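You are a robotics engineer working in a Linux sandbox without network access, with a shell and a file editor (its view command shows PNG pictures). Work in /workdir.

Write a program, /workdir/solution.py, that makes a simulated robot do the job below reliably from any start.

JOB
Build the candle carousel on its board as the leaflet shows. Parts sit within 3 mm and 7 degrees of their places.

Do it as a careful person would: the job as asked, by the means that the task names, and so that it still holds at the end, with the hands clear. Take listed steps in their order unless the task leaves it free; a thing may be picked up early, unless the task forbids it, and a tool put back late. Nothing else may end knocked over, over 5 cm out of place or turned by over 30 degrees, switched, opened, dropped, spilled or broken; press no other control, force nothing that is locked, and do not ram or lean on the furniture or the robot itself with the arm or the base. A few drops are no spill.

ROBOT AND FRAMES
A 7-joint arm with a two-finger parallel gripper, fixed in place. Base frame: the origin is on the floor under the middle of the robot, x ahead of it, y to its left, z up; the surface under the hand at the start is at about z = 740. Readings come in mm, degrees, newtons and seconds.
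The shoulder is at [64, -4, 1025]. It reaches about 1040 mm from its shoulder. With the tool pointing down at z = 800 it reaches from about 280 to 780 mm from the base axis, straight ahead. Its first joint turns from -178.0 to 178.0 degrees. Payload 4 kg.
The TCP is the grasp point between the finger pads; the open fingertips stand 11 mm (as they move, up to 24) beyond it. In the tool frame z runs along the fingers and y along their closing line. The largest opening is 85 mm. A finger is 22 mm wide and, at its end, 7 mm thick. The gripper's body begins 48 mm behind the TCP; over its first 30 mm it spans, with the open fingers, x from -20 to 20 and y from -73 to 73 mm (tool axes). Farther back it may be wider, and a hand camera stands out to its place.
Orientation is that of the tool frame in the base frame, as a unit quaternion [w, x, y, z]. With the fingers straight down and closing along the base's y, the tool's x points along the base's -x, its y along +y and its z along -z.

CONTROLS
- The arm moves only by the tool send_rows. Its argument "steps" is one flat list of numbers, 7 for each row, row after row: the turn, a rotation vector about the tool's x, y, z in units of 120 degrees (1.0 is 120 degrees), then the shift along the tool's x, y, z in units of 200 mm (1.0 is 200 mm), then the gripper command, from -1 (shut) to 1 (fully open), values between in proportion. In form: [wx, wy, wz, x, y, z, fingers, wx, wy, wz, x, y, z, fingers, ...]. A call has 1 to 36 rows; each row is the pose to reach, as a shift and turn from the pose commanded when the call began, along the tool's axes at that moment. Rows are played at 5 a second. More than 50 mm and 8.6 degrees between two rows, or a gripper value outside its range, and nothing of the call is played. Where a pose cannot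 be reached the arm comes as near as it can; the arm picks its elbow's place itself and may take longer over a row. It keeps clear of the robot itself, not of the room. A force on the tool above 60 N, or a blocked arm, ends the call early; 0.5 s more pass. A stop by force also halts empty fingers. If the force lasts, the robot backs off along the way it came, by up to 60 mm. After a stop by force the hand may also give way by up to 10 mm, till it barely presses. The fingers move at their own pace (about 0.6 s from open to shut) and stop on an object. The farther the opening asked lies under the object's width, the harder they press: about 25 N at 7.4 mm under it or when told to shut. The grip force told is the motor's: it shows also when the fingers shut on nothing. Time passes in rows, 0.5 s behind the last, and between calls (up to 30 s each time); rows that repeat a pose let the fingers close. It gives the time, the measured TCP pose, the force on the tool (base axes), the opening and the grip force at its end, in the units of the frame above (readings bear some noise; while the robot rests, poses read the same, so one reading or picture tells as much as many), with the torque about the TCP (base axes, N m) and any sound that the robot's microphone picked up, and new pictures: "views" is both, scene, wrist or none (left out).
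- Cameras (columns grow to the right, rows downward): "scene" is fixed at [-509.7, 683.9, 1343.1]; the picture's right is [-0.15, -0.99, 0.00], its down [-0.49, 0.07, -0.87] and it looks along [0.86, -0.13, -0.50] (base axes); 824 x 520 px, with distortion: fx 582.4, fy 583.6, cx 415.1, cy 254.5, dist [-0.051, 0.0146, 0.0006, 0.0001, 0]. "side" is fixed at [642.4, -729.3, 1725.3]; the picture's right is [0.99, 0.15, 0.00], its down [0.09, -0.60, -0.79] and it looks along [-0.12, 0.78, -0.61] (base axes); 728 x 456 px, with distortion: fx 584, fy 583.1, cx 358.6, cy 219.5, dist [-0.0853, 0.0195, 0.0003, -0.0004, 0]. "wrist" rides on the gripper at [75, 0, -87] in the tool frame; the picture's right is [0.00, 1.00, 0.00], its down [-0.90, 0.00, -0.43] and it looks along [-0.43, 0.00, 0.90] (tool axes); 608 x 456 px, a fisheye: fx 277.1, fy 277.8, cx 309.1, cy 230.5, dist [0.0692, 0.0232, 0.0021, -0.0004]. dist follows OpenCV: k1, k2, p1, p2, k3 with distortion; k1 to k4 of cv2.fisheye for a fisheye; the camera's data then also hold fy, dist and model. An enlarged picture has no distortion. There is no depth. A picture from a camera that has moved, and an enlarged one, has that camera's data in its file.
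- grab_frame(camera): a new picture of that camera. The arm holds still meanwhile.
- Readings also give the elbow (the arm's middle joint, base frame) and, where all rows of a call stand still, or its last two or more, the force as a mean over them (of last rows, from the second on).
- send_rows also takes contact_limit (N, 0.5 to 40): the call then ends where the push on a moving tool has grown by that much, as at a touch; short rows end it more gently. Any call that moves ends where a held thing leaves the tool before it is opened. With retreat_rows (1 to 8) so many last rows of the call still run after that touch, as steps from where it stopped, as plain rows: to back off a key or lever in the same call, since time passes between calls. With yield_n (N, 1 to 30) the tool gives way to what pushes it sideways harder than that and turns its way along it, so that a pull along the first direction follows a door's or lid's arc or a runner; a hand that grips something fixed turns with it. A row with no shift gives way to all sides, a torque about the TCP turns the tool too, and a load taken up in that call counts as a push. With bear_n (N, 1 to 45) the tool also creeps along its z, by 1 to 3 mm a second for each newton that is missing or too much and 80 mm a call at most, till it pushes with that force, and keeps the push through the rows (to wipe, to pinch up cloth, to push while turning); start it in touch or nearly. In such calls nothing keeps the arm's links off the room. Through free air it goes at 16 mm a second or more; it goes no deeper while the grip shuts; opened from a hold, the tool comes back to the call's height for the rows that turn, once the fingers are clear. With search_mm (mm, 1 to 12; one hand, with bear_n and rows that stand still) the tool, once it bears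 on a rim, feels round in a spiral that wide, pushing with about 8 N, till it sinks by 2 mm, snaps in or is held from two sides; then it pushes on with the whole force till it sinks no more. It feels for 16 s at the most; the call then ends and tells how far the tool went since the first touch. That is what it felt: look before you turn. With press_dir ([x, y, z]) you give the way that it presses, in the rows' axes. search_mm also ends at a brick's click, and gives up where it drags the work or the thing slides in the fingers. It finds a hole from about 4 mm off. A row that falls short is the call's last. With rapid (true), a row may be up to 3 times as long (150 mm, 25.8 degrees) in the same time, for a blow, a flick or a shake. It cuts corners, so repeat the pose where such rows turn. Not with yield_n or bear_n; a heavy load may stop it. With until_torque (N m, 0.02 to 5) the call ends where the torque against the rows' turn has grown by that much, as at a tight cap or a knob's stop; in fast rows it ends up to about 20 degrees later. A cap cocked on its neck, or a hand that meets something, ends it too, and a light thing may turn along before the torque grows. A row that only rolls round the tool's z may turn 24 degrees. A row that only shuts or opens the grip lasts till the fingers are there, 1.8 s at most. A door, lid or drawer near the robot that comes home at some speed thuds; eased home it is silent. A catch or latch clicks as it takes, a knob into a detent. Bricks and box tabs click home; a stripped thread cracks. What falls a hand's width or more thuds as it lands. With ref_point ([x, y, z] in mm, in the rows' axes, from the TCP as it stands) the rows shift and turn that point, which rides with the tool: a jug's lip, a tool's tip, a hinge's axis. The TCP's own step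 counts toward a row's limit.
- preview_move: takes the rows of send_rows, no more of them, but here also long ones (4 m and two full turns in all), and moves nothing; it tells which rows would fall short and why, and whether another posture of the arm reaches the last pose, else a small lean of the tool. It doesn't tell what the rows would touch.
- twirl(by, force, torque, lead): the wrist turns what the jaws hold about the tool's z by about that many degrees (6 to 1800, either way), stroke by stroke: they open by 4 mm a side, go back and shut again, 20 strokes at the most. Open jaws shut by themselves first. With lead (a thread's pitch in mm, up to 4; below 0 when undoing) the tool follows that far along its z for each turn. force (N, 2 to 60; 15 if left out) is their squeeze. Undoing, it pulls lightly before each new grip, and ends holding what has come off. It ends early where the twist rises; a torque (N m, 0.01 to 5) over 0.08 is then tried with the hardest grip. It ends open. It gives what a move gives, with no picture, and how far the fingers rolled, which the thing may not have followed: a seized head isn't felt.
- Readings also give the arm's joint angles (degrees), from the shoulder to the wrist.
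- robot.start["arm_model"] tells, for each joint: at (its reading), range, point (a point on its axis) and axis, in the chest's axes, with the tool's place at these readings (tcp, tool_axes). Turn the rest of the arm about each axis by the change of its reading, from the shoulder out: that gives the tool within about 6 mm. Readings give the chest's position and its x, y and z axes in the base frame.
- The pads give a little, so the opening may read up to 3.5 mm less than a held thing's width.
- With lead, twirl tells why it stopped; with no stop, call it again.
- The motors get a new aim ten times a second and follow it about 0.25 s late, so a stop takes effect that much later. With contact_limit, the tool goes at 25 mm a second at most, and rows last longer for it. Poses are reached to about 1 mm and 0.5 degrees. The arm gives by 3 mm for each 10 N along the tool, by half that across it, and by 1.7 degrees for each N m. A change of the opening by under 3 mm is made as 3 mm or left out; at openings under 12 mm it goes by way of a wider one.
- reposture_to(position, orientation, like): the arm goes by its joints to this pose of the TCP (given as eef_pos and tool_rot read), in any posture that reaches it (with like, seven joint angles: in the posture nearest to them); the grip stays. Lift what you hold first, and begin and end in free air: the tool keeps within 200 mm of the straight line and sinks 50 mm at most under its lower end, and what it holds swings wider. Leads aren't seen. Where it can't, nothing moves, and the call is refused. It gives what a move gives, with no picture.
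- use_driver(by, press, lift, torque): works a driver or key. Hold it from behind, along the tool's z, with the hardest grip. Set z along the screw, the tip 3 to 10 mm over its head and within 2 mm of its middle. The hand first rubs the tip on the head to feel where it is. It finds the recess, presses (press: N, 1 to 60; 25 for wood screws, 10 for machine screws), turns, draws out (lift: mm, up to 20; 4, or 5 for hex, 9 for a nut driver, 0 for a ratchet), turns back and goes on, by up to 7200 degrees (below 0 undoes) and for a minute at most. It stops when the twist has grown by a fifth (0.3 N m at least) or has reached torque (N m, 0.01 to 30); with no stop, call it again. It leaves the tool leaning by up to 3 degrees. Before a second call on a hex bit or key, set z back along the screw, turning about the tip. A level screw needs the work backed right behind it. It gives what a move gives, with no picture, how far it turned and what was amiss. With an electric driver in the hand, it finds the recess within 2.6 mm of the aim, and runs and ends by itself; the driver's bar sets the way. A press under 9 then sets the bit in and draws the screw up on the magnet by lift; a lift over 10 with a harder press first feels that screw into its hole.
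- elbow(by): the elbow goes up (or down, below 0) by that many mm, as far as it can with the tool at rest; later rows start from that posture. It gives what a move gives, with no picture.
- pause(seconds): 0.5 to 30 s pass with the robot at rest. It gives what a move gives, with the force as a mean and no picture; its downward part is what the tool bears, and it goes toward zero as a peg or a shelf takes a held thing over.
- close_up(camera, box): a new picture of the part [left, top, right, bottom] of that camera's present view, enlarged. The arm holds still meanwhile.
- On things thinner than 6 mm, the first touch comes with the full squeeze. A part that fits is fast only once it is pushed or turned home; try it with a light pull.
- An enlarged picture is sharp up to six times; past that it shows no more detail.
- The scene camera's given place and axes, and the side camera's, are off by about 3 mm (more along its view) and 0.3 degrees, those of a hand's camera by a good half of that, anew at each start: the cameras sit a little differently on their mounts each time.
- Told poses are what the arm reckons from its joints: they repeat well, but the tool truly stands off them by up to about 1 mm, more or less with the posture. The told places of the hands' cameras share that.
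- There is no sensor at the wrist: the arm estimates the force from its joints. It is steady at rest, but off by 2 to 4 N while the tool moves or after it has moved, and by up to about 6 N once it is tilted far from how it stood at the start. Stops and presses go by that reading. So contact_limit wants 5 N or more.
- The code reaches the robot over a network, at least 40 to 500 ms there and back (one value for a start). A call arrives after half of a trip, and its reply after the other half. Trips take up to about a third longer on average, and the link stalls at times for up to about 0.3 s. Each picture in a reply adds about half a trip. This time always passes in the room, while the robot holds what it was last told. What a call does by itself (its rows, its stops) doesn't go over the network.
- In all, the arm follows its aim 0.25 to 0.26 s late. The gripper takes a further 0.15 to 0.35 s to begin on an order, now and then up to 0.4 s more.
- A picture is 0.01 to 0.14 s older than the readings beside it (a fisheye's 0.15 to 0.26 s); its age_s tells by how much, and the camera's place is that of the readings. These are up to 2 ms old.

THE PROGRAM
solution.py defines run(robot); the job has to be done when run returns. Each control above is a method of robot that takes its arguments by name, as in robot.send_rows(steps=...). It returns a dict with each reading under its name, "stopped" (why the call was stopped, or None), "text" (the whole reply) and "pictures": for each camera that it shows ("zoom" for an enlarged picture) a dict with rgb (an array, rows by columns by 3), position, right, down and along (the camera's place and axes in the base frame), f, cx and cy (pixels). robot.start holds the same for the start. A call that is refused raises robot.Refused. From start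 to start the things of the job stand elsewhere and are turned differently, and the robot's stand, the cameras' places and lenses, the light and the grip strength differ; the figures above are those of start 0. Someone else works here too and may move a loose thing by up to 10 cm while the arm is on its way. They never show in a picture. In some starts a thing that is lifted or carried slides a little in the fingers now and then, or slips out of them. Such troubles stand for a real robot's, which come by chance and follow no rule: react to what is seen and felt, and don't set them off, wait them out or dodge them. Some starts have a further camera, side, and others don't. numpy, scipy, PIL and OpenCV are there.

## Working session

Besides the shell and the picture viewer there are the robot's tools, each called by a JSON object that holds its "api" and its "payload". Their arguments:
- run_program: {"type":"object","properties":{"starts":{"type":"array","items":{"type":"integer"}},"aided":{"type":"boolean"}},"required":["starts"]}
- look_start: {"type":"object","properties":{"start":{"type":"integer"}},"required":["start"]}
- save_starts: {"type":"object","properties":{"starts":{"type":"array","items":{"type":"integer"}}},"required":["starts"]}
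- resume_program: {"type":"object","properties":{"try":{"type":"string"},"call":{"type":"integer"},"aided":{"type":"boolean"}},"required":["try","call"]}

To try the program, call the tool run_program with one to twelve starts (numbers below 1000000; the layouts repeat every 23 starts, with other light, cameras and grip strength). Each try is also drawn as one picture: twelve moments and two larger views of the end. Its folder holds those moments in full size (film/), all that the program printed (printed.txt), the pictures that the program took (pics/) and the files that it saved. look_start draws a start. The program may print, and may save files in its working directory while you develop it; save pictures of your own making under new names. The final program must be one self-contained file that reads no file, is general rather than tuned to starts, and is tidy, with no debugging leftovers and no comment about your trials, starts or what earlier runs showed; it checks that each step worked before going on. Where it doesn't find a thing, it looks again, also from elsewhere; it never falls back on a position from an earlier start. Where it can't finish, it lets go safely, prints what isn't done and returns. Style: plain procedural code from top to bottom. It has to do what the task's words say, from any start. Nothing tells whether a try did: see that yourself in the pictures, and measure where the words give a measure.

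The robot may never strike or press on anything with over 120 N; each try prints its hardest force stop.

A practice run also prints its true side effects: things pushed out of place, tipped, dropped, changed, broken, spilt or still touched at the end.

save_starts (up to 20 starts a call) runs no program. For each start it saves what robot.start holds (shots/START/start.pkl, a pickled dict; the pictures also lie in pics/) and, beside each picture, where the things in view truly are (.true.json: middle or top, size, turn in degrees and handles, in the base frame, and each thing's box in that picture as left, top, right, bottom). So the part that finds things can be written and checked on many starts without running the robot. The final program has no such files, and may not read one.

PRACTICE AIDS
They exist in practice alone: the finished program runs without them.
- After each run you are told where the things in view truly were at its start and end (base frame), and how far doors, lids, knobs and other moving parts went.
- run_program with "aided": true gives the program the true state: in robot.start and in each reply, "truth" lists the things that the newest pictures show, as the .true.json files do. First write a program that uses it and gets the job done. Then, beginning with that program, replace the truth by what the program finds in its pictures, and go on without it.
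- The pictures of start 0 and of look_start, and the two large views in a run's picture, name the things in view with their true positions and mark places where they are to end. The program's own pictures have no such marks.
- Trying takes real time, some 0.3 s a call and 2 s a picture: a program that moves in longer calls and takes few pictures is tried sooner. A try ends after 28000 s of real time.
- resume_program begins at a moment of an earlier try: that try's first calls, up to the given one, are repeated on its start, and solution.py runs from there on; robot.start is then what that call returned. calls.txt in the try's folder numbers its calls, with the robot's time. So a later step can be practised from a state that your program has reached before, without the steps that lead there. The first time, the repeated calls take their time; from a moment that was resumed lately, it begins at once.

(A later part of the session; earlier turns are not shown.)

View /workdir/runs/002_start0/film.png

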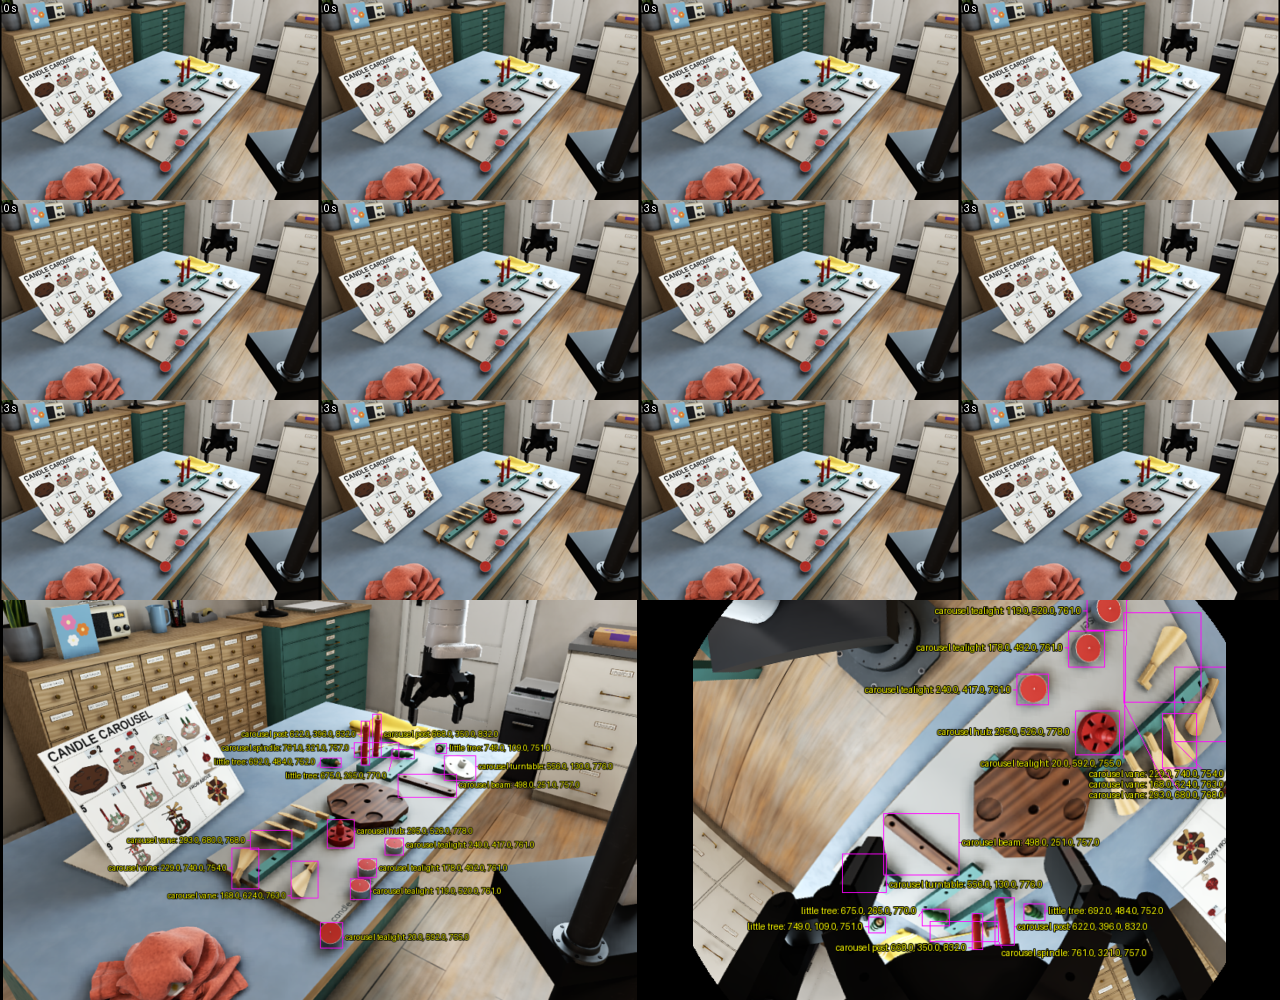

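View /workdir/runs/002_start0/pics/001_zoom.png

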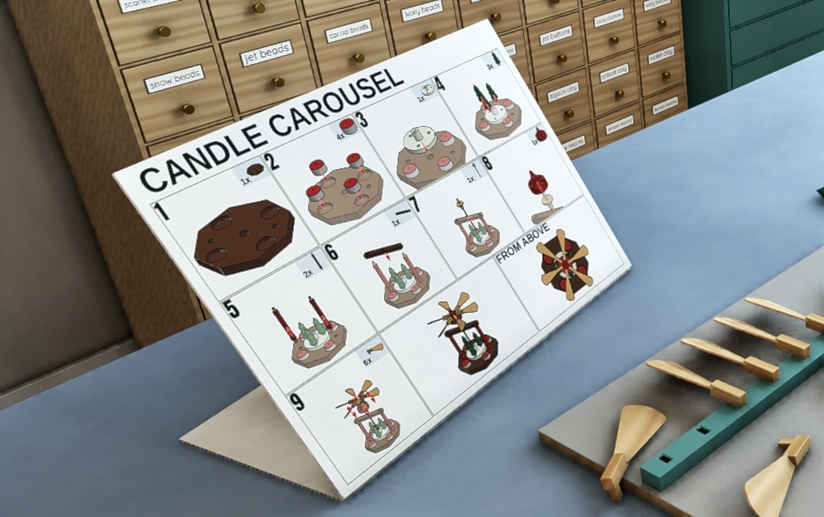

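View /workdir/runs/002_start0/pics/003_zoom.png

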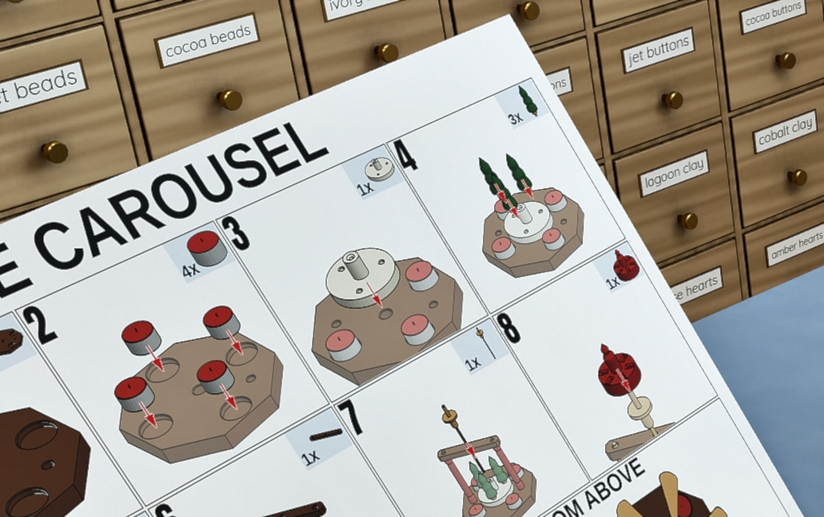

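View /workdir/runs/002_start0/pics/006_zoom.png

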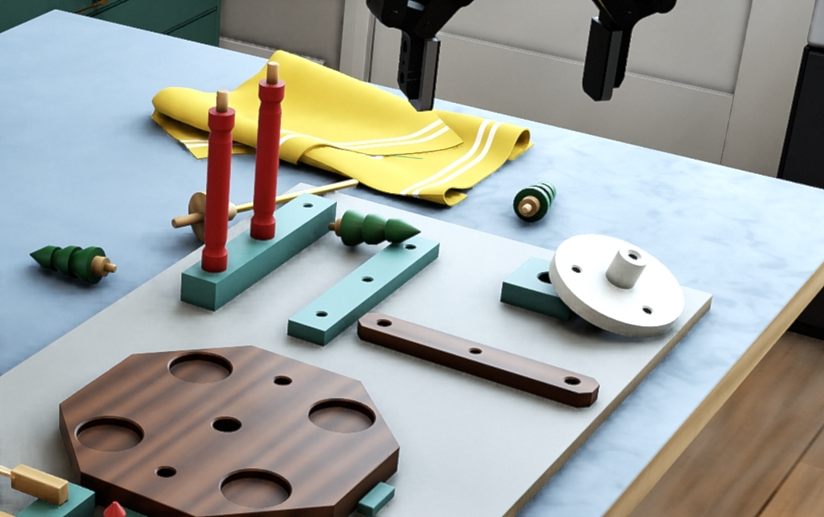

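View /workdir/runs/002_start0/pics/007_zoom.png

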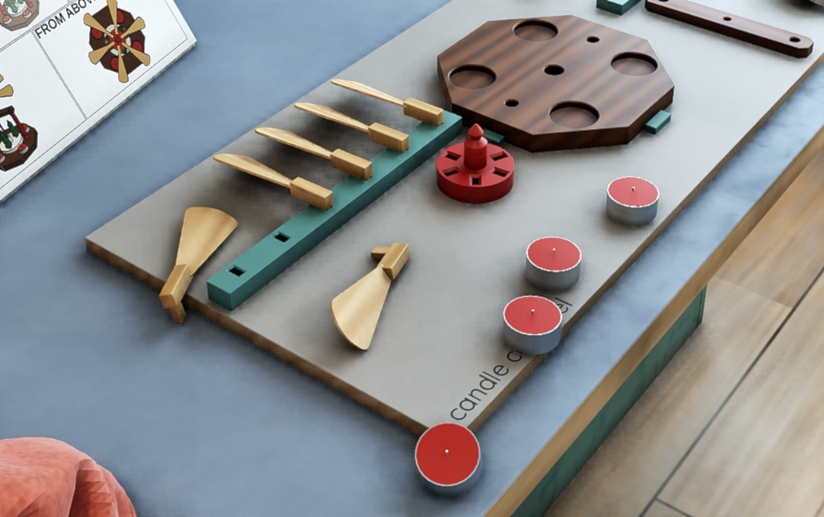

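```bash
cd /workdir; cat > ls_truth.py <<'E'
import json,glob,pickle,sys
for s in range(23):
    T={}
    try: st=pickle.load(open(f'shots/{s}/start.pkl','rb'))
    except Exception as e: continue
    for f in glob.glob(f'shots/{s}/pics/*.true.json'):
        for t in json.load(open(f))['things']:
            T[(t['name'],tuple(t['centre']))]=t
    print('---',s,st['eef_pos'],st['tool_rot'],st['chest position'],list(st['pictures']))
    for k in sorted(T):
        t=T[k]; print('   ',t['name'][-9:].rjust(9),[int(x) for x in t['centre']],[int(x) for x in t['size']],'yaw',t['yaw'],'tilt',t['tilt'])
E
python3 ls_truth.py
```

```text
--- 0 [324.2, 325.4, 1015.6] [0.0, -0.001, 1.0, -0.001] [0.1, -0.1, 1024.9] ['scene', 'wrist', 'side']
    usel beam [498, 251, 757] [164, 24, 11] yaw 45.0 tilt 0
    ousel hub [295, 526, 778] [59, 59, 52] yaw 110.0 tilt 0
    usel post [622, 396, 832] [18, 18, 142] yaw -45.0 tilt 0
    usel post [668, 350, 832] [18, 18, 142] yaw -45.0 tilt 0
    l spindle [761, 321, 757] [38, 38, 174] yaw -158.0 tilt 88
     tealight [20, 592, 755] [38, 38, 18] yaw 35.0 tilt 22
     tealight [119, 520, 761] [38, 38, 18] yaw -148.0 tilt 0
     tealight [178, 492, 761] [38, 38, 18] yaw 131.0 tilt 0
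     tealight [240, 417, 761] [38, 38, 18] yaw -67.0 tilt 0
    turntable [556, 130, 776] [91, 91, 47] yaw -70.0 tilt 20
    usel vane [168, 624, 763] [107, 36, 30] yaw 152.0 tilt 79
    usel vane [229, 740, 754] [107, 36, 30] yaw -18.0 tilt 15
    usel vane [293, 680, 768] [107, 36, 30] yaw 45.0 tilt 2
    ttle tree [675, 265, 770] [27, 27, 74] yaw -5.0 tilt 78
    ttle tree [692, 484, 752] [27, 27, 74] yaw 138.0 tilt 96
    ttle tree [749, 109, 751] [27, 27, 74] yaw 78.0 tilt 97
--- 1 [211.6, 408.5, 1066.3] [0.0, -0.001, 1.0, 0.0] [0.2, 0.1, 1024.7] ['scene', 'wrist', 'side']
    usel beam [463, 145, 757] [164, 24, 11] yaw 45.0 tilt 0
    ousel hub [252, 419, 778] [59, 59, 52] yaw -35.0 tilt 0
    usel post [587, 290, 832] [18, 18, 142] yaw -45.0 tilt 0
    usel post [633, 244, 832] [18, 18, 142] yaw -45.0 tilt 0
    l spindle [745, 325, 752] [38, 38, 174] yaw 129.0 tilt 84
     tealight [75, 448, 761] [38, 38, 18] yaw 62.0 tilt 0
     tealight [153, 505, 761] [38, 38, 18] yaw 92.0 tilt 0
     tealight [177, 291, 757] [38, 38, 18] yaw 8.0 tilt 32
     tealight [281, 238, 761] [38, 38, 18] yaw 120.0 tilt 0
    turntable [473, 32, 775] [91, 91, 47] yaw -118.0 tilt 0
    usel vane [193, 639, 768] [107, 36, 30] yaw 45.0 tilt 2
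    usel vane [225, 606, 768] [107, 36, 30] yaw 45.0 tilt 2
    usel vane [258, 573, 768] [107, 36, 30] yaw 45.0 tilt 2
    ttle tree [625, 88, 789] [27, 27, 74] yaw -149.0 tilt 0
    ttle tree [640, 147, 789] [27, 27, 74] yaw 55.0 tilt 0
    ttle tree [686, 370, 752] [27, 27, 74] yaw 125.0 tilt 96
--- 2 [435.5, -147.6, 1048.2] [0.0, 0.0, 1.0, 0.0] [0.1, -0.1, 1024.8] ['scene', 'wrist', 'side']
    usel beam [343, -78, 757] [164, 24, 11] yaw -170.0 tilt 0
    ousel hub [406, 266, 778] [59, 59, 52] yaw -153.0 tilt 0
    usel post [570, -125, 832] [18, 18, 142] yaw -90.0 tilt 0
    usel post [570, -60, 832] [18, 18, 142] yaw -90.0 tilt 0
    l spindle [522, -234, 769] [38, 38, 174] yaw 62.0 tilt 88
     tealight [280, 483, 756] [38, 38, 18] yaw 61.0 tilt 30
     tealight [307, 154, 761] [38, 38, 18] yaw -88.0 tilt 0
     tealight [309, 274, 761] [38, 38, 18] yaw 105.0 tilt 0
     tealight [635, 423, 755] [38, 38, 18] yaw 9.0 tilt 23
    turntable [431, -248, 776] [91, 91, 47] yaw -89.0 tilt 3
    usel vane [433, 467, 755] [107, 36, 30] yaw 80.0 tilt 33
    usel vane [538, 419, 768] [107, 36, 30] yaw 0.0 tilt 2
    usel vane [538, 465, 768] [107, 36, 30] yaw 0.0 tilt 2
    ttle tree [308, -197, 789] [27, 27, 74] yaw 86.0 tilt 0
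    ttle tree [338, -331, 751] [27, 27, 74] yaw -156.0 tilt 97
    ttle tree [649, -210, 777] [27, 27, 74] yaw 118.0 tilt 0
--- 3 [328.5, -314.5, 1077.1] [0.001, 0.001, 1.0, 0.0] [0.1, -0.1, 1025.1] ['scene', 'wrist', 'side']
    usel beam [363, -243, 757] [164, 24, 11] yaw 24.0 tilt 0
    ousel hub [425, 160, 778] [59, 59, 52] yaw -90.0 tilt 0
    usel post [570, -275, 832] [18, 18, 142] yaw -90.0 tilt 0
    usel post [570, -210, 832] [18, 18, 142] yaw -94.0 tilt 0
    l spindle [585, -237, 784] [38, 38, 174] yaw -79.0 tilt 103
     tealight [279, -13, 756] [38, 38, 18] yaw -80.0 tilt 28
     tealight [279, 317, 756] [38, 38, 18] yaw -36.0 tilt 28
     tealight [280, 126, 757] [38, 38, 18] yaw 145.0 tilt 30
     tealight [357, 313, 761] [38, 38, 18] yaw 90.0 tilt 0
    turntable [367, -401, 776] [91, 91, 47] yaw 165.0 tilt 3
    usel vane [430, 267, 763] [107, 36, 30] yaw 93.0 tilt 79
    usel vane [538, 269, 768] [107, 36, 30] yaw 0.0 tilt 2
    usel vane [538, 315, 768] [107, 36, 30] yaw 0.0 tilt 2
    ttle tree [509, -281, 769] [27, 27, 74] yaw -28.0 tilt 79
    ttle tree [522, -407, 789] [27, 27, 74] yaw -99.0 tilt 0
    ttle tree [535, -303, 773] [27, 27, 74] yaw 68.0 tilt 63
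--- 4 [409.5, 334.3, 1012.5] [0.0, 0.0, 1.0, 0.001] [0.0, -0.0, 1024.9] ['scene', 'wrist', 'side']
    usel beam [485, 202, 757] [164, 24, 11] yaw -160.0 tilt 0
    ousel hub [330, 483, 778] [59, 59, 52] yaw 77.0 tilt 0
    usel post [657, 361, 832] [18, 18, 142] yaw -45.0 tilt 0
    usel post [703, 315, 832] [18, 18, 142] yaw -45.0 tilt 0
    l spindle [809, 269, 757] [38, 38, 174] yaw -168.0 tilt 88
     tealight [91, 537, 761] [38, 38, 18] yaw -47.0 tilt 0
     tealight [136, 476, 758] [38, 38, 18] yaw -94.0 tilt 37
     tealight [268, 341, 757] [38, 38, 18] yaw -53.0 tilt 31
     tealight [338, 331, 761] [38, 38, 18] yaw -35.0 tilt 0
    turntable [612, 79, 776] [91, 91, 47] yaw 88.0 tilt 20
    usel vane [216, 569, 763] [107, 36, 30] yaw -107.0 tilt 79
    usel vane [296, 677, 768] [107, 36, 30] yaw 45.0 tilt 2
    usel vane [328, 644, 768] [107, 36, 30] yaw 45.0 tilt 2
    ttle tree [530, 139, 789] [27, 27, 74] yaw -44.0 tilt 0
    ttle tree [637, 209, 789] [27, 27, 74] yaw 133.0 tilt 0
    ttle tree [775, 64, 752] [27, 27, 74] yaw -142.0 tilt 96
--- 5 [471.5, -270.4, 1007.5] [0.0, 0.0, 1.0, 0.0] [0.1, 0.1, 1024.8] ['scene', 'wrist', 'side']
    usel beam [380, -225, 757] [164, 24, 11] yaw 0.0 tilt 0
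    ousel hub [429, 187, 778] [59, 59, 52] yaw -169.0 tilt 0
    usel post [570, -275, 832] [18, 18, 142] yaw -90.0 tilt 0
    usel post [570, -210, 832] [18, 18, 142] yaw -90.0 tilt 0
    l spindle [461, -411, 764] [38, 38, 174] yaw 94.0 tilt 84
     tealight [277, 326, 755] [38, 38, 18] yaw -117.0 tilt 25
     tealight [319, -15, 761] [38, 38, 18] yaw -33.0 tilt 0
     tealight [352, 169, 761] [38, 38, 18] yaw -145.0 tilt 0
     tealight [385, 264, 761] [38, 38, 18] yaw -62.0 tilt 0
    turntable [354, -309, 776] [91, 91, 47] yaw 138.0 tilt 20
    usel vane [538, 223, 768] [107, 36, 30] yaw 0.0 tilt 2
    usel vane [538, 269, 768] [107, 36, 30] yaw 0.0 tilt 2
    usel vane [538, 315, 768] [107, 36, 30] yaw 0.0 tilt 2
    ttle tree [434, -312, 768] [27, 27, 74] yaw 111.0 tilt 82
    ttle tree [515, -367, 789] [27, 27, 74] yaw 155.0 tilt 0
    ttle tree [613, -207, 789] [27, 27, 74] yaw 16.0 tilt 0
--- 6 [376.0, 309.2, 1010.2] [0.0, 0.001, 1.0, 0.001] [-0.0, 0.1, 1024.9] ['scene', 'wrist', 'side']
    usel beam [428, 180, 757] [164, 24, 11] yaw 45.0 tilt 0
    ousel hub [197, 477, 778] [59, 59, 52] yaw 67.0 tilt 0
    usel post [551, 325, 832] [18, 18, 142] yaw -45.0 tilt 0
    usel post [597, 280, 832] [18, 18, 142] yaw -45.0 tilt 0
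    l spindle [499, 286, 769] [38, 38, 174] yaw -171.0 tilt 88
     tealight [-28, 490, 755] [38, 38, 18] yaw -172.0 tilt 25
     tealight [57, 571, 761] [38, 38, 18] yaw 4.0 tilt 0
     tealight [159, 335, 761] [38, 38, 18] yaw 64.0 tilt 0
     tealight [235, 276, 761] [38, 38, 18] yaw 43.0 tilt 0
    turntable [462, 31, 775] [91, 91, 47] yaw -102.0 tilt 0
    usel vane [86, 485, 763] [107, 36, 30] yaw -127.0 tilt 79
    usel vane [157, 674, 768] [107, 36, 30] yaw 45.0 tilt 2
    usel vane [190, 641, 768] [107, 36, 30] yaw 45.0 tilt 2
    ttle tree [575, 388, 777] [27, 27, 74] yaw -72.0 tilt 0
    ttle tree [630, 0, 751] [27, 27, 74] yaw -131.0 tilt 97
    ttle tree [657, 152, 789] [27, 27, 74] yaw 15.0 tilt 0
--- 7 [260.5, 379.3, 1092.7] [-0.001, -0.001, 1.0, 0.0] [-0.0, -0.0, 1024.5] ['scene', 'wrist', 'side']
    usel beam [534, 145, 757] [164, 24, 11] yaw 45.0 tilt 0
    ousel hub [250, 392, 778] [59, 59, 52] yaw 146.0 tilt 0
    usel post [657, 290, 832] [18, 18, 142] yaw -45.0 tilt 0
    usel post [703, 244, 832] [18, 18, 142] yaw -45.0 tilt 0
    l spindle [589, 267, 769] [38, 38, 174] yaw -169.0 tilt 88
     tealight [147, 522, 761] [38, 38, 18] yaw -146.0 tilt 0
     tealight [217, 477, 761] [38, 38, 18] yaw 172.0 tilt 0
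     tealight [268, 267, 756] [38, 38, 18] yaw -137.0 tilt 26
     tealight [341, 401, 761] [38, 38, 18] yaw 48.0 tilt 0
    turntable [642, 17, 776] [91, 91, 47] yaw 105.0 tilt 4
    usel vane [263, 639, 768] [107, 36, 30] yaw 45.0 tilt 2
    usel vane [296, 606, 768] [107, 36, 30] yaw 45.0 tilt 2
    usel vane [328, 574, 768] [107, 36, 30] yaw 45.0 tilt 2
    ttle tree [542, 207, 789] [27, 27, 74] yaw 47.0 tilt 0
    ttle tree [800, 169, 789] [27, 27, 74] yaw 55.0 tilt 0
    ttle tree [844, 273, 752] [27, 27, 74] yaw -61.0 tilt 96
--- 8 [-28.5, 422.6, 1078.4] [0.0, -0.001, 1.0, 0.0] [-0.0, -0.1, 1024.7] ['scene', 'wrist', 'side']
    usel beam [393, 201, 757] [164, 24, 11] yaw -37.0 tilt 0
    ousel hub [256, 470, 778] [59, 59, 52] yaw -133.0 tilt 0
    usel post [587, 361, 832] [18, 18, 142] yaw -45.0 tilt 0
    usel post [633, 315, 832] [18, 18, 142] yaw -45.0 tilt 0
    l spindle [738, 357, 757] [38, 38, 174] yaw 90.0 tilt 89
     tealight [69, 587, 761] [38, 38, 18] yaw 140.0 tilt 0
     tealight [114, 421, 756] [38, 38, 18] yaw -30.0 tilt 27
     tealight [153, 582, 761] [38, 38, 18] yaw 165.0 tilt 0
     tealight [214, 352, 761] [38, 38, 18] yaw -53.0 tilt 0
    turntable [589, 112, 776] [91, 91, 47] yaw 103.0 tilt 5
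    usel vane [-9, 539, 746] [107, 36, 30] yaw -76.0 tilt 33
    usel vane [225, 677, 768] [107, 36, 30] yaw 45.0 tilt 2
    usel vane [258, 644, 768] [107, 36, 30] yaw 45.0 tilt 2
    ttle tree [515, 255, 789] [27, 27, 74] yaw -98.0 tilt 0
    ttle tree [598, 294, 789] [27, 27, 74] yaw -31.0 tilt 0
    ttle tree [657, 389, 777] [27, 27, 74] yaw 71.0 tilt 0
--- 9 [276.9, 366.8, 1087.8] [0.0, -0.001, 1.0, 0.001] [0.0, -0.0, 1024.8] ['scene', 'wrist', 'side']
    usel beam [450, 252, 757] [164, 24, 11] yaw 24.0 tilt 0
    ousel hub [272, 538, 778] [59, 59, 52] yaw -78.0 tilt 0
    usel post [622, 396, 832] [18, 18, 142] yaw -45.0 tilt 0
    usel post [668, 350, 832] [18, 18, 142] yaw -45.0 tilt 0
    l spindle [705, 221, 764] [38, 38, 174] yaw -51.0 tilt 84
     tealight [52, 555, 756] [38, 38, 18] yaw -15.0 tilt 29
     tealight [125, 530, 761] [38, 38, 18] yaw -156.0 tilt 0
     tealight [190, 487, 761] [38, 38, 18] yaw 164.0 tilt 0
     tealight [258, 393, 761] [38, 38, 18] yaw -58.0 tilt 0
    turntable [609, 91, 775] [91, 91, 47] yaw 119.0 tilt 0
    usel vane [228, 745, 768] [107, 36, 30] yaw 45.0 tilt 2
    usel vane [261, 712, 768] [107, 36, 30] yaw 45.0 tilt 2
    usel vane [293, 680, 768] [107, 36, 30] yaw 45.0 tilt 2
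    ttle tree [525, 140, 789] [27, 27, 74] yaw 47.0 tilt 0
    ttle tree [595, 251, 789] [27, 27, 74] yaw -92.0 tilt 0
    ttle tree [739, 379, 777] [27, 27, 74] yaw -89.0 tilt 0
--- 10 [276.4, 367.6, 1024.9] [0.0, 0.0, 1.0, 0.0] [0.0, -0.1, 1024.8] ['scene', 'wrist', 'side']
    usel beam [525, 120, 757] [164, 24, 11] yaw -172.0 tilt 0
    ousel hub [293, 449, 778] [59, 59, 52] yaw -45.0 tilt 0
    usel post [658, 290, 832] [18, 18, 142] yaw -45.0 tilt 0
    usel post [704, 244, 832] [18, 18, 142] yaw -45.0 tilt 0
    l spindle [796, 196, 757] [38, 38, 174] yaw 174.0 tilt 88
     tealight [149, 384, 755] [38, 38, 18] yaw -141.0 tilt 25
     tealight [202, 559, 761] [38, 38, 18] yaw 100.0 tilt 0
     tealight [242, 335, 761] [38, 38, 18] yaw -87.0 tilt 0
     tealight [313, 267, 761] [38, 38, 18] yaw 9.0 tilt 0
    turntable [695, 44, 776] [91, 91, 47] yaw -146.0 tilt 2
    usel vane [118, 460, 754] [107, 36, 30] yaw -137.0 tilt 32
    usel vane [296, 606, 768] [107, 36, 30] yaw 45.0 tilt 2
    usel vane [329, 573, 768] [107, 36, 30] yaw 45.0 tilt 2
    ttle tree [585, 36, 789] [27, 27, 74] yaw -26.0 tilt 0
    ttle tree [608, 279, 789] [27, 27, 74] yaw -60.0 tilt 0
    ttle tree [721, 327, 777] [27, 27, 74] yaw -30.0 tilt 0
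--- 11 [435.1, 148.1, 1086.7] [0.0, -0.001, 1.0, 0.0] [-0.0, -0.1, 1024.8] ['scene', 'wrist', 'side']
    usel beam [465, 256, 757] [164, 24, 11] yaw -150.0 tilt 0
    ousel hub [258, 555, 778] [59, 59, 52] yaw -45.0 tilt 0
    usel post [622, 396, 832] [18, 18, 142] yaw -45.0 tilt 0
    usel post [668, 350, 832] [18, 18, 142] yaw -45.0 tilt 0
    l spindle [604, 223, 764] [38, 38, 174] yaw -151.0 tilt 84
     tealight [65, 601, 761] [38, 38, 18] yaw 123.0 tilt 0
     tealight [138, 537, 761] [38, 38, 18] yaw 157.0 tilt 0
     tealight [199, 470, 761] [38, 38, 18] yaw -156.0 tilt 0
     tealight [281, 352, 761] [38, 38, 18] yaw -49.0 tilt 0
    turntable [549, 105, 776] [91, 91, 47] yaw 23.0 tilt 2
    usel vane [143, 663, 755] [107, 36, 30] yaw 146.0 tilt 29
    usel vane [254, 773, 762] [107, 36, 30] yaw 83.0 tilt 79
    usel vane [293, 680, 768] [107, 36, 30] yaw 45.0 tilt 2
    ttle tree [678, 299, 789] [27, 27, 74] yaw 139.0 tilt 0
    ttle tree [721, 487, 751] [27, 27, 74] yaw 166.0 tilt 97
    ttle tree [740, 375, 777] [27, 27, 74] yaw -73.0 tilt 0
--- 12 [485.0, 244.7, 1050.0] [-0.001, 0.0, 1.0, 0.0] [0.1, 0.1, 1024.6] ['scene', 'wrist', 'side']
    usel beam [461, 54, 757] [164, 24, 11] yaw -84.0 tilt 0
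    ousel hub [243, 440, 778] [59, 59, 52] yaw 24.0 tilt 0
    usel post [622, 255, 832] [18, 18, 142] yaw -45.0 tilt 0
    usel post [668, 209, 832] [18, 18, 142] yaw -45.0 tilt 0
    l spindle [726, 282, 752] [38, 38, 174] yaw 21.0 tilt 84
     tealight [150, 472, 761] [38, 38, 18] yaw -69.0 tilt 0
     tealight [187, 340, 761] [38, 38, 18] yaw -41.0 tilt 0
     tealight [203, 504, 761] [38, 38, 18] yaw 39.0 tilt 0
     tealight [220, 248, 757] [38, 38, 18] yaw -44.0 tilt 31
    turntable [624, -4, 776] [91, 91, 47] yaw 85.0 tilt 4
    usel vane [78, 390, 750] [107, 36, 30] yaw -46.0 tilt 7
    usel vane [276, 654, 753] [107, 36, 30] yaw 65.0 tilt 28
    usel vane [293, 538, 768] [107, 36, 30] yaw 45.0 tilt 2
    ttle tree [677, 311, 777] [27, 27, 74] yaw -175.0 tilt 0
    ttle tree [737, 133, 789] [27, 27, 74] yaw -148.0 tilt 0
    ttle tree [800, 170, 777] [27, 27, 74] yaw 72.0 tilt 0
--- 13 [139.1, 438.2, 1044.4] [0.0, 0.0, 1.0, 0.0] [-0.2, -0.1, 1024.7] ['scene', 'wrist', 'side']
    usel beam [463, 216, 757] [164, 24, 11] yaw 45.0 tilt 0
    ousel hub [223, 520, 778] [59, 59, 52] yaw -45.0 tilt 0
    usel post [587, 361, 832] [18, 18, 142] yaw -45.0 tilt 0
    usel post [633, 315, 832] [18, 18, 142] yaw -45.0 tilt 0
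    l spindle [696, 319, 759] [38, 38, 174] yaw -153.0 tilt 79
     tealight [62, 467, 755] [38, 38, 18] yaw -98.0 tilt 23
     tealight [97, 594, 761] [38, 38, 18] yaw -168.0 tilt 0
     tealight [111, 425, 756] [38, 38, 18] yaw 113.0 tilt 27
     tealight [199, 427, 761] [38, 38, 18] yaw -35.0 tilt 0
    turntable [570, 32, 763] [91, 91, 47] yaw 163.0 tilt 0
    usel vane [193, 709, 768] [107, 36, 30] yaw 45.0 tilt 2
    usel vane [225, 677, 768] [107, 36, 30] yaw 45.0 tilt 2
    usel vane [258, 644, 768] [107, 36, 30] yaw 45.0 tilt 2
    ttle tree [444, 96, 777] [27, 27, 74] yaw 12.0 tilt 0
    ttle tree [506, 327, 789] [27, 27, 74] yaw 150.0 tilt 0
    ttle tree [663, 173, 789] [27, 27, 74] yaw 106.0 tilt 0
--- 14 [439.3, -280.1, 997.3] [0.0, 0.0, 1.0, 0.0] [-0.0, -0.0, 1024.8] ['scene', 'wrist', 'side']
    usel beam [430, -125, 757] [164, 24, 11] yaw 0.0 tilt 0
    ousel hub [479, 213, 778] [59, 59, 52] yaw -30.0 tilt 0
    usel post [620, -175, 832] [18, 18, 142] yaw -90.0 tilt 0
    usel post [620, -110, 832] [18, 18, 142] yaw -90.0 tilt 0
    l spindle [570, -250, 764] [38, 38, 174] yaw 1.0 tilt 84
     tealight [327, 365, 756] [38, 38, 18] yaw 63.0 tilt 26
     tealight [344, 429, 761] [38, 38, 18] yaw -67.0 tilt 0
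     tealight [357, 194, 761] [38, 38, 18] yaw 95.0 tilt 0
     tealight [380, 274, 761] [38, 38, 18] yaw -87.0 tilt 0
    turntable [371, -244, 776] [91, 91, 47] yaw -145.0 tilt 3
    usel vane [466, 384, 763] [107, 36, 30] yaw -62.0 tilt 79
    usel vane [588, 369, 768] [107, 36, 30] yaw 0.0 tilt 2
    usel vane [588, 415, 768] [107, 36, 30] yaw 0.0 tilt 2
    ttle tree [510, -304, 789] [27, 27, 74] yaw -174.0 tilt 0
    ttle tree [555, -86, 789] [27, 27, 74] yaw 57.0 tilt 0
    ttle tree [737, -258, 751] [27, 27, 74] yaw 86.0 tilt 97
--- 15 [435.7, 324.5, 1053.7] [0.0, 0.0, 1.0, 0.0] [0.0, -0.0, 1024.8] ['scene', 'wrist', 'side']
    usel beam [452, 203, 757] [164, 24, 11] yaw 36.0 tilt 0
    ousel hub [223, 520, 778] [59, 59, 52] yaw -45.0 tilt 0
    usel post [587, 361, 832] [18, 18, 142] yaw -45.0 tilt 0
    usel post [633, 315, 832] [18, 18, 142] yaw -45.0 tilt 0
    l spindle [669, 372, 757] [38, 38, 174] yaw -103.0 tilt 89
     tealight [72, 528, 761] [38, 38, 18] yaw -105.0 tilt 0
     tealight [160, 377, 756] [38, 38, 18] yaw 111.0 tilt 29
     tealight [215, 422, 761] [38, 38, 18] yaw -45.0 tilt 0
     tealight [221, 310, 755] [38, 38, 18] yaw 31.0 tilt 23
    turntable [585, 88, 776] [91, 91, 47] yaw 155.0 tilt 3
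    usel vane [124, 621, 757] [107, 36, 30] yaw 115.0 tilt 34
    usel vane [193, 709, 768] [107, 36, 30] yaw 45.0 tilt 2
    usel vane [225, 677, 768] [107, 36, 30] yaw 45.0 tilt 2
    ttle tree [507, 161, 789] [27, 27, 74] yaw -55.0 tilt 0
    ttle tree [629, 242, 789] [27, 27, 74] yaw 129.0 tilt 0
    ttle tree [807, 306, 751] [27, 27, 74] yaw 123.0 tilt 97
--- 16 [539.9, -63.4, 1018.9] [0.0, 0.001, 1.0, 0.0] [0.1, 0.1, 1024.7] ['scene', 'wrist', 'side']
    usel beam [380, -175, 757] [164, 24, 11] yaw 0.0 tilt 0
    ousel hub [425, 210, 778] [59, 59, 52] yaw -90.0 tilt 0
    usel post [570, -225, 832] [18, 18, 142] yaw -90.0 tilt 0
    usel post [570, -160, 832] [18, 18, 142] yaw -90.0 tilt 0
    l spindle [449, -350, 757] [38, 38, 174] yaw 23.0 tilt 88
     tealight [291, 170, 761] [38, 38, 18] yaw -16.0 tilt 0
     tealight [295, 374, 761] [38, 38, 18] yaw -18.0 tilt 0
     tealight [314, 47, 761] [38, 38, 18] yaw -169.0 tilt 0
     tealight [315, 288, 761] [38, 38, 18] yaw 10.0 tilt 0
    turntable [315, -357, 775] [91, 91, 47] yaw -163.0 tilt 0
    usel vane [415, 381, 753] [107, 36, 30] yaw 90.0 tilt 37
    usel vane [538, 319, 768] [107, 36, 30] yaw 0.0 tilt 2
    usel vane [538, 365, 768] [107, 36, 30] yaw 0.0 tilt 2
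    ttle tree [315, -257, 789] [27, 27, 74] yaw 61.0 tilt 0
    ttle tree [616, -137, 789] [27, 27, 74] yaw 44.0 tilt 0
    ttle tree [699, -162, 752] [27, 27, 74] yaw -84.0 tilt 96
--- 17 [417.4, 53.8, 1082.0] [0.0, 0.0, 1.0, 0.0] [-0.1, -0.1, 1024.8] ['scene', 'wrist', 'side']
    usel beam [365, 256, 757] [164, 24, 11] yaw 37.0 tilt 0
    ousel hub [226, 305, 774] [59, 59, 52] yaw -37.0 tilt 19
    usel post [552, 396, 832] [18, 18, 142] yaw -45.0 tilt 0
    usel post [598, 350, 832] [18, 18, 142] yaw -45.0 tilt 0
    l spindle [471, 244, 769] [38, 38, 174] yaw -38.0 tilt 88
     tealight [28, 588, 761] [38, 38, 18] yaw 1.0 tilt 0
     tealight [132, 578, 761] [38, 38, 18] yaw 162.0 tilt 0
     tealight [162, 407, 761] [38, 38, 18] yaw -51.0 tilt 0
     tealight [196, 548, 761] [38, 38, 18] yaw -100.0 tilt 0
    turntable [562, 205, 776] [91, 91, 47] yaw 151.0 tilt 3
    usel vane [158, 744, 768] [107, 36, 30] yaw 45.0 tilt 2
    usel vane [190, 712, 768] [107, 36, 30] yaw 45.0 tilt 2
    usel vane [223, 679, 768] [107, 36, 30] yaw 45.0 tilt 2
    ttle tree [383, 201, 789] [27, 27, 74] yaw 35.0 tilt 0
    ttle tree [457, 103, 789] [27, 27, 74] yaw 5.0 tilt 0
    ttle tree [721, 407, 752] [27, 27, 74] yaw -55.0 tilt 96
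--- 18 [107.0, 443.1, 1027.2] [0.0, -0.001, 1.0, 0.0] [-0.0, -0.1, 1024.8] ['scene', 'wrist', 'side']
    usel beam [358, 161, 757] [164, 24, 11] yaw -52.0 tilt 0
    ousel hub [166, 460, 778] [59, 59, 52] yaw 59.0 tilt 0
    usel post [516, 361, 832] [18, 18, 142] yaw -45.0 tilt 0
    usel post [562, 315, 832] [18, 18, 142] yaw -45.0 tilt 0
    l spindle [643, 367, 752] [38, 38, 174] yaw 69.0 tilt 84
     tealight [6, 599, 761] [38, 38, 18] yaw 15.0 tilt 0
     tealight [73, 494, 761] [38, 38, 18] yaw -22.0 tilt 0
     tealight [80, 405, 761] [38, 38, 18] yaw 127.0 tilt 0
     tealight [185, 344, 761] [38, 38, 18] yaw 129.0 tilt 0
    turntable [531, 98, 776] [91, 91, 47] yaw 152.0 tilt 3
    usel vane [122, 709, 768] [107, 36, 30] yaw 45.0 tilt 2
    usel vane [154, 677, 768] [107, 36, 30] yaw 45.0 tilt 2
    usel vane [187, 644, 768] [107, 36, 30] yaw 45.0 tilt 2
    ttle tree [471, 207, 789] [27, 27, 74] yaw 73.0 tilt 0
    ttle tree [484, 340, 789] [27, 27, 74] yaw 50.0 tilt 0
    ttle tree [715, 330, 751] [27, 27, 74] yaw 112.0 tilt 97
--- 19 [232.8, 396.7, 1074.0] [0.0, 0.0, 1.0, 0.001] [-0.1, -0.0, 1024.8] ['scene', 'wrist', 'side']
    usel beam [533, 216, 757] [164, 24, 11] yaw 45.0 tilt 0
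    ousel hub [293, 520, 778] [59, 59, 52] yaw -45.0 tilt 0
    usel post [657, 361, 832] [18, 18, 142] yaw -45.0 tilt 0
    usel post [703, 315, 832] [18, 18, 142] yaw -45.0 tilt 0
    l spindle [614, 302, 767] [38, 38, 174] yaw -9.0 tilt 86
     tealight [127, 475, 755] [38, 38, 18] yaw -108.0 tilt 24
     tealight [175, 516, 761] [38, 38, 18] yaw -31.0 tilt 0
     tealight [221, 458, 761] [38, 38, 18] yaw 164.0 tilt 0
     tealight [277, 392, 761] [38, 38, 18] yaw 66.0 tilt 0
    turntable [590, 164, 776] [91, 91, 47] yaw 64.0 tilt 20
    usel vane [168, 588, 763] [107, 36, 30] yaw -128.0 tilt 79
    usel vane [263, 709, 768] [107, 36, 30] yaw 45.0 tilt 2
    usel vane [332, 647, 763] [107, 36, 30] yaw 169.0 tilt 79
    ttle tree [740, 192, 789] [27, 27, 74] yaw 85.0 tilt 0
    ttle tree [784, 318, 757] [27, 27, 74] yaw 139.0 tilt 116
    ttle tree [816, 310, 777] [27, 27, 74] yaw -6.0 tilt 0
```

```bash
cd /workdir; mkdir -p v; python3 -c "
from PIL import Image
for k in range(0,20,6):
    W=Image.new('RGB',(824*2,520*3))
    for i in range(6):
        if k+i<20:
            im=Image.open(f'shots/{k+i}/pics/000_scene.png'); print(im.size)
            W.paste(im,((i%2)*824,(i//2)*520))
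    W.save(f'v/sc{k}.png')
"
```

```text
(824, 520)
(824, 520)
(824, 520)
(824, 520)
(824, 520)
(824, 520)
(824, 520)
(824, 520)
(824, 520)
(824, 520)
(824, 520)
(824, 520)
(824, 520)
(824, 520)
(824, 520)
(824, 520)
(824, 520)
(824, 520)
(824, 520)
(824, 520)
```

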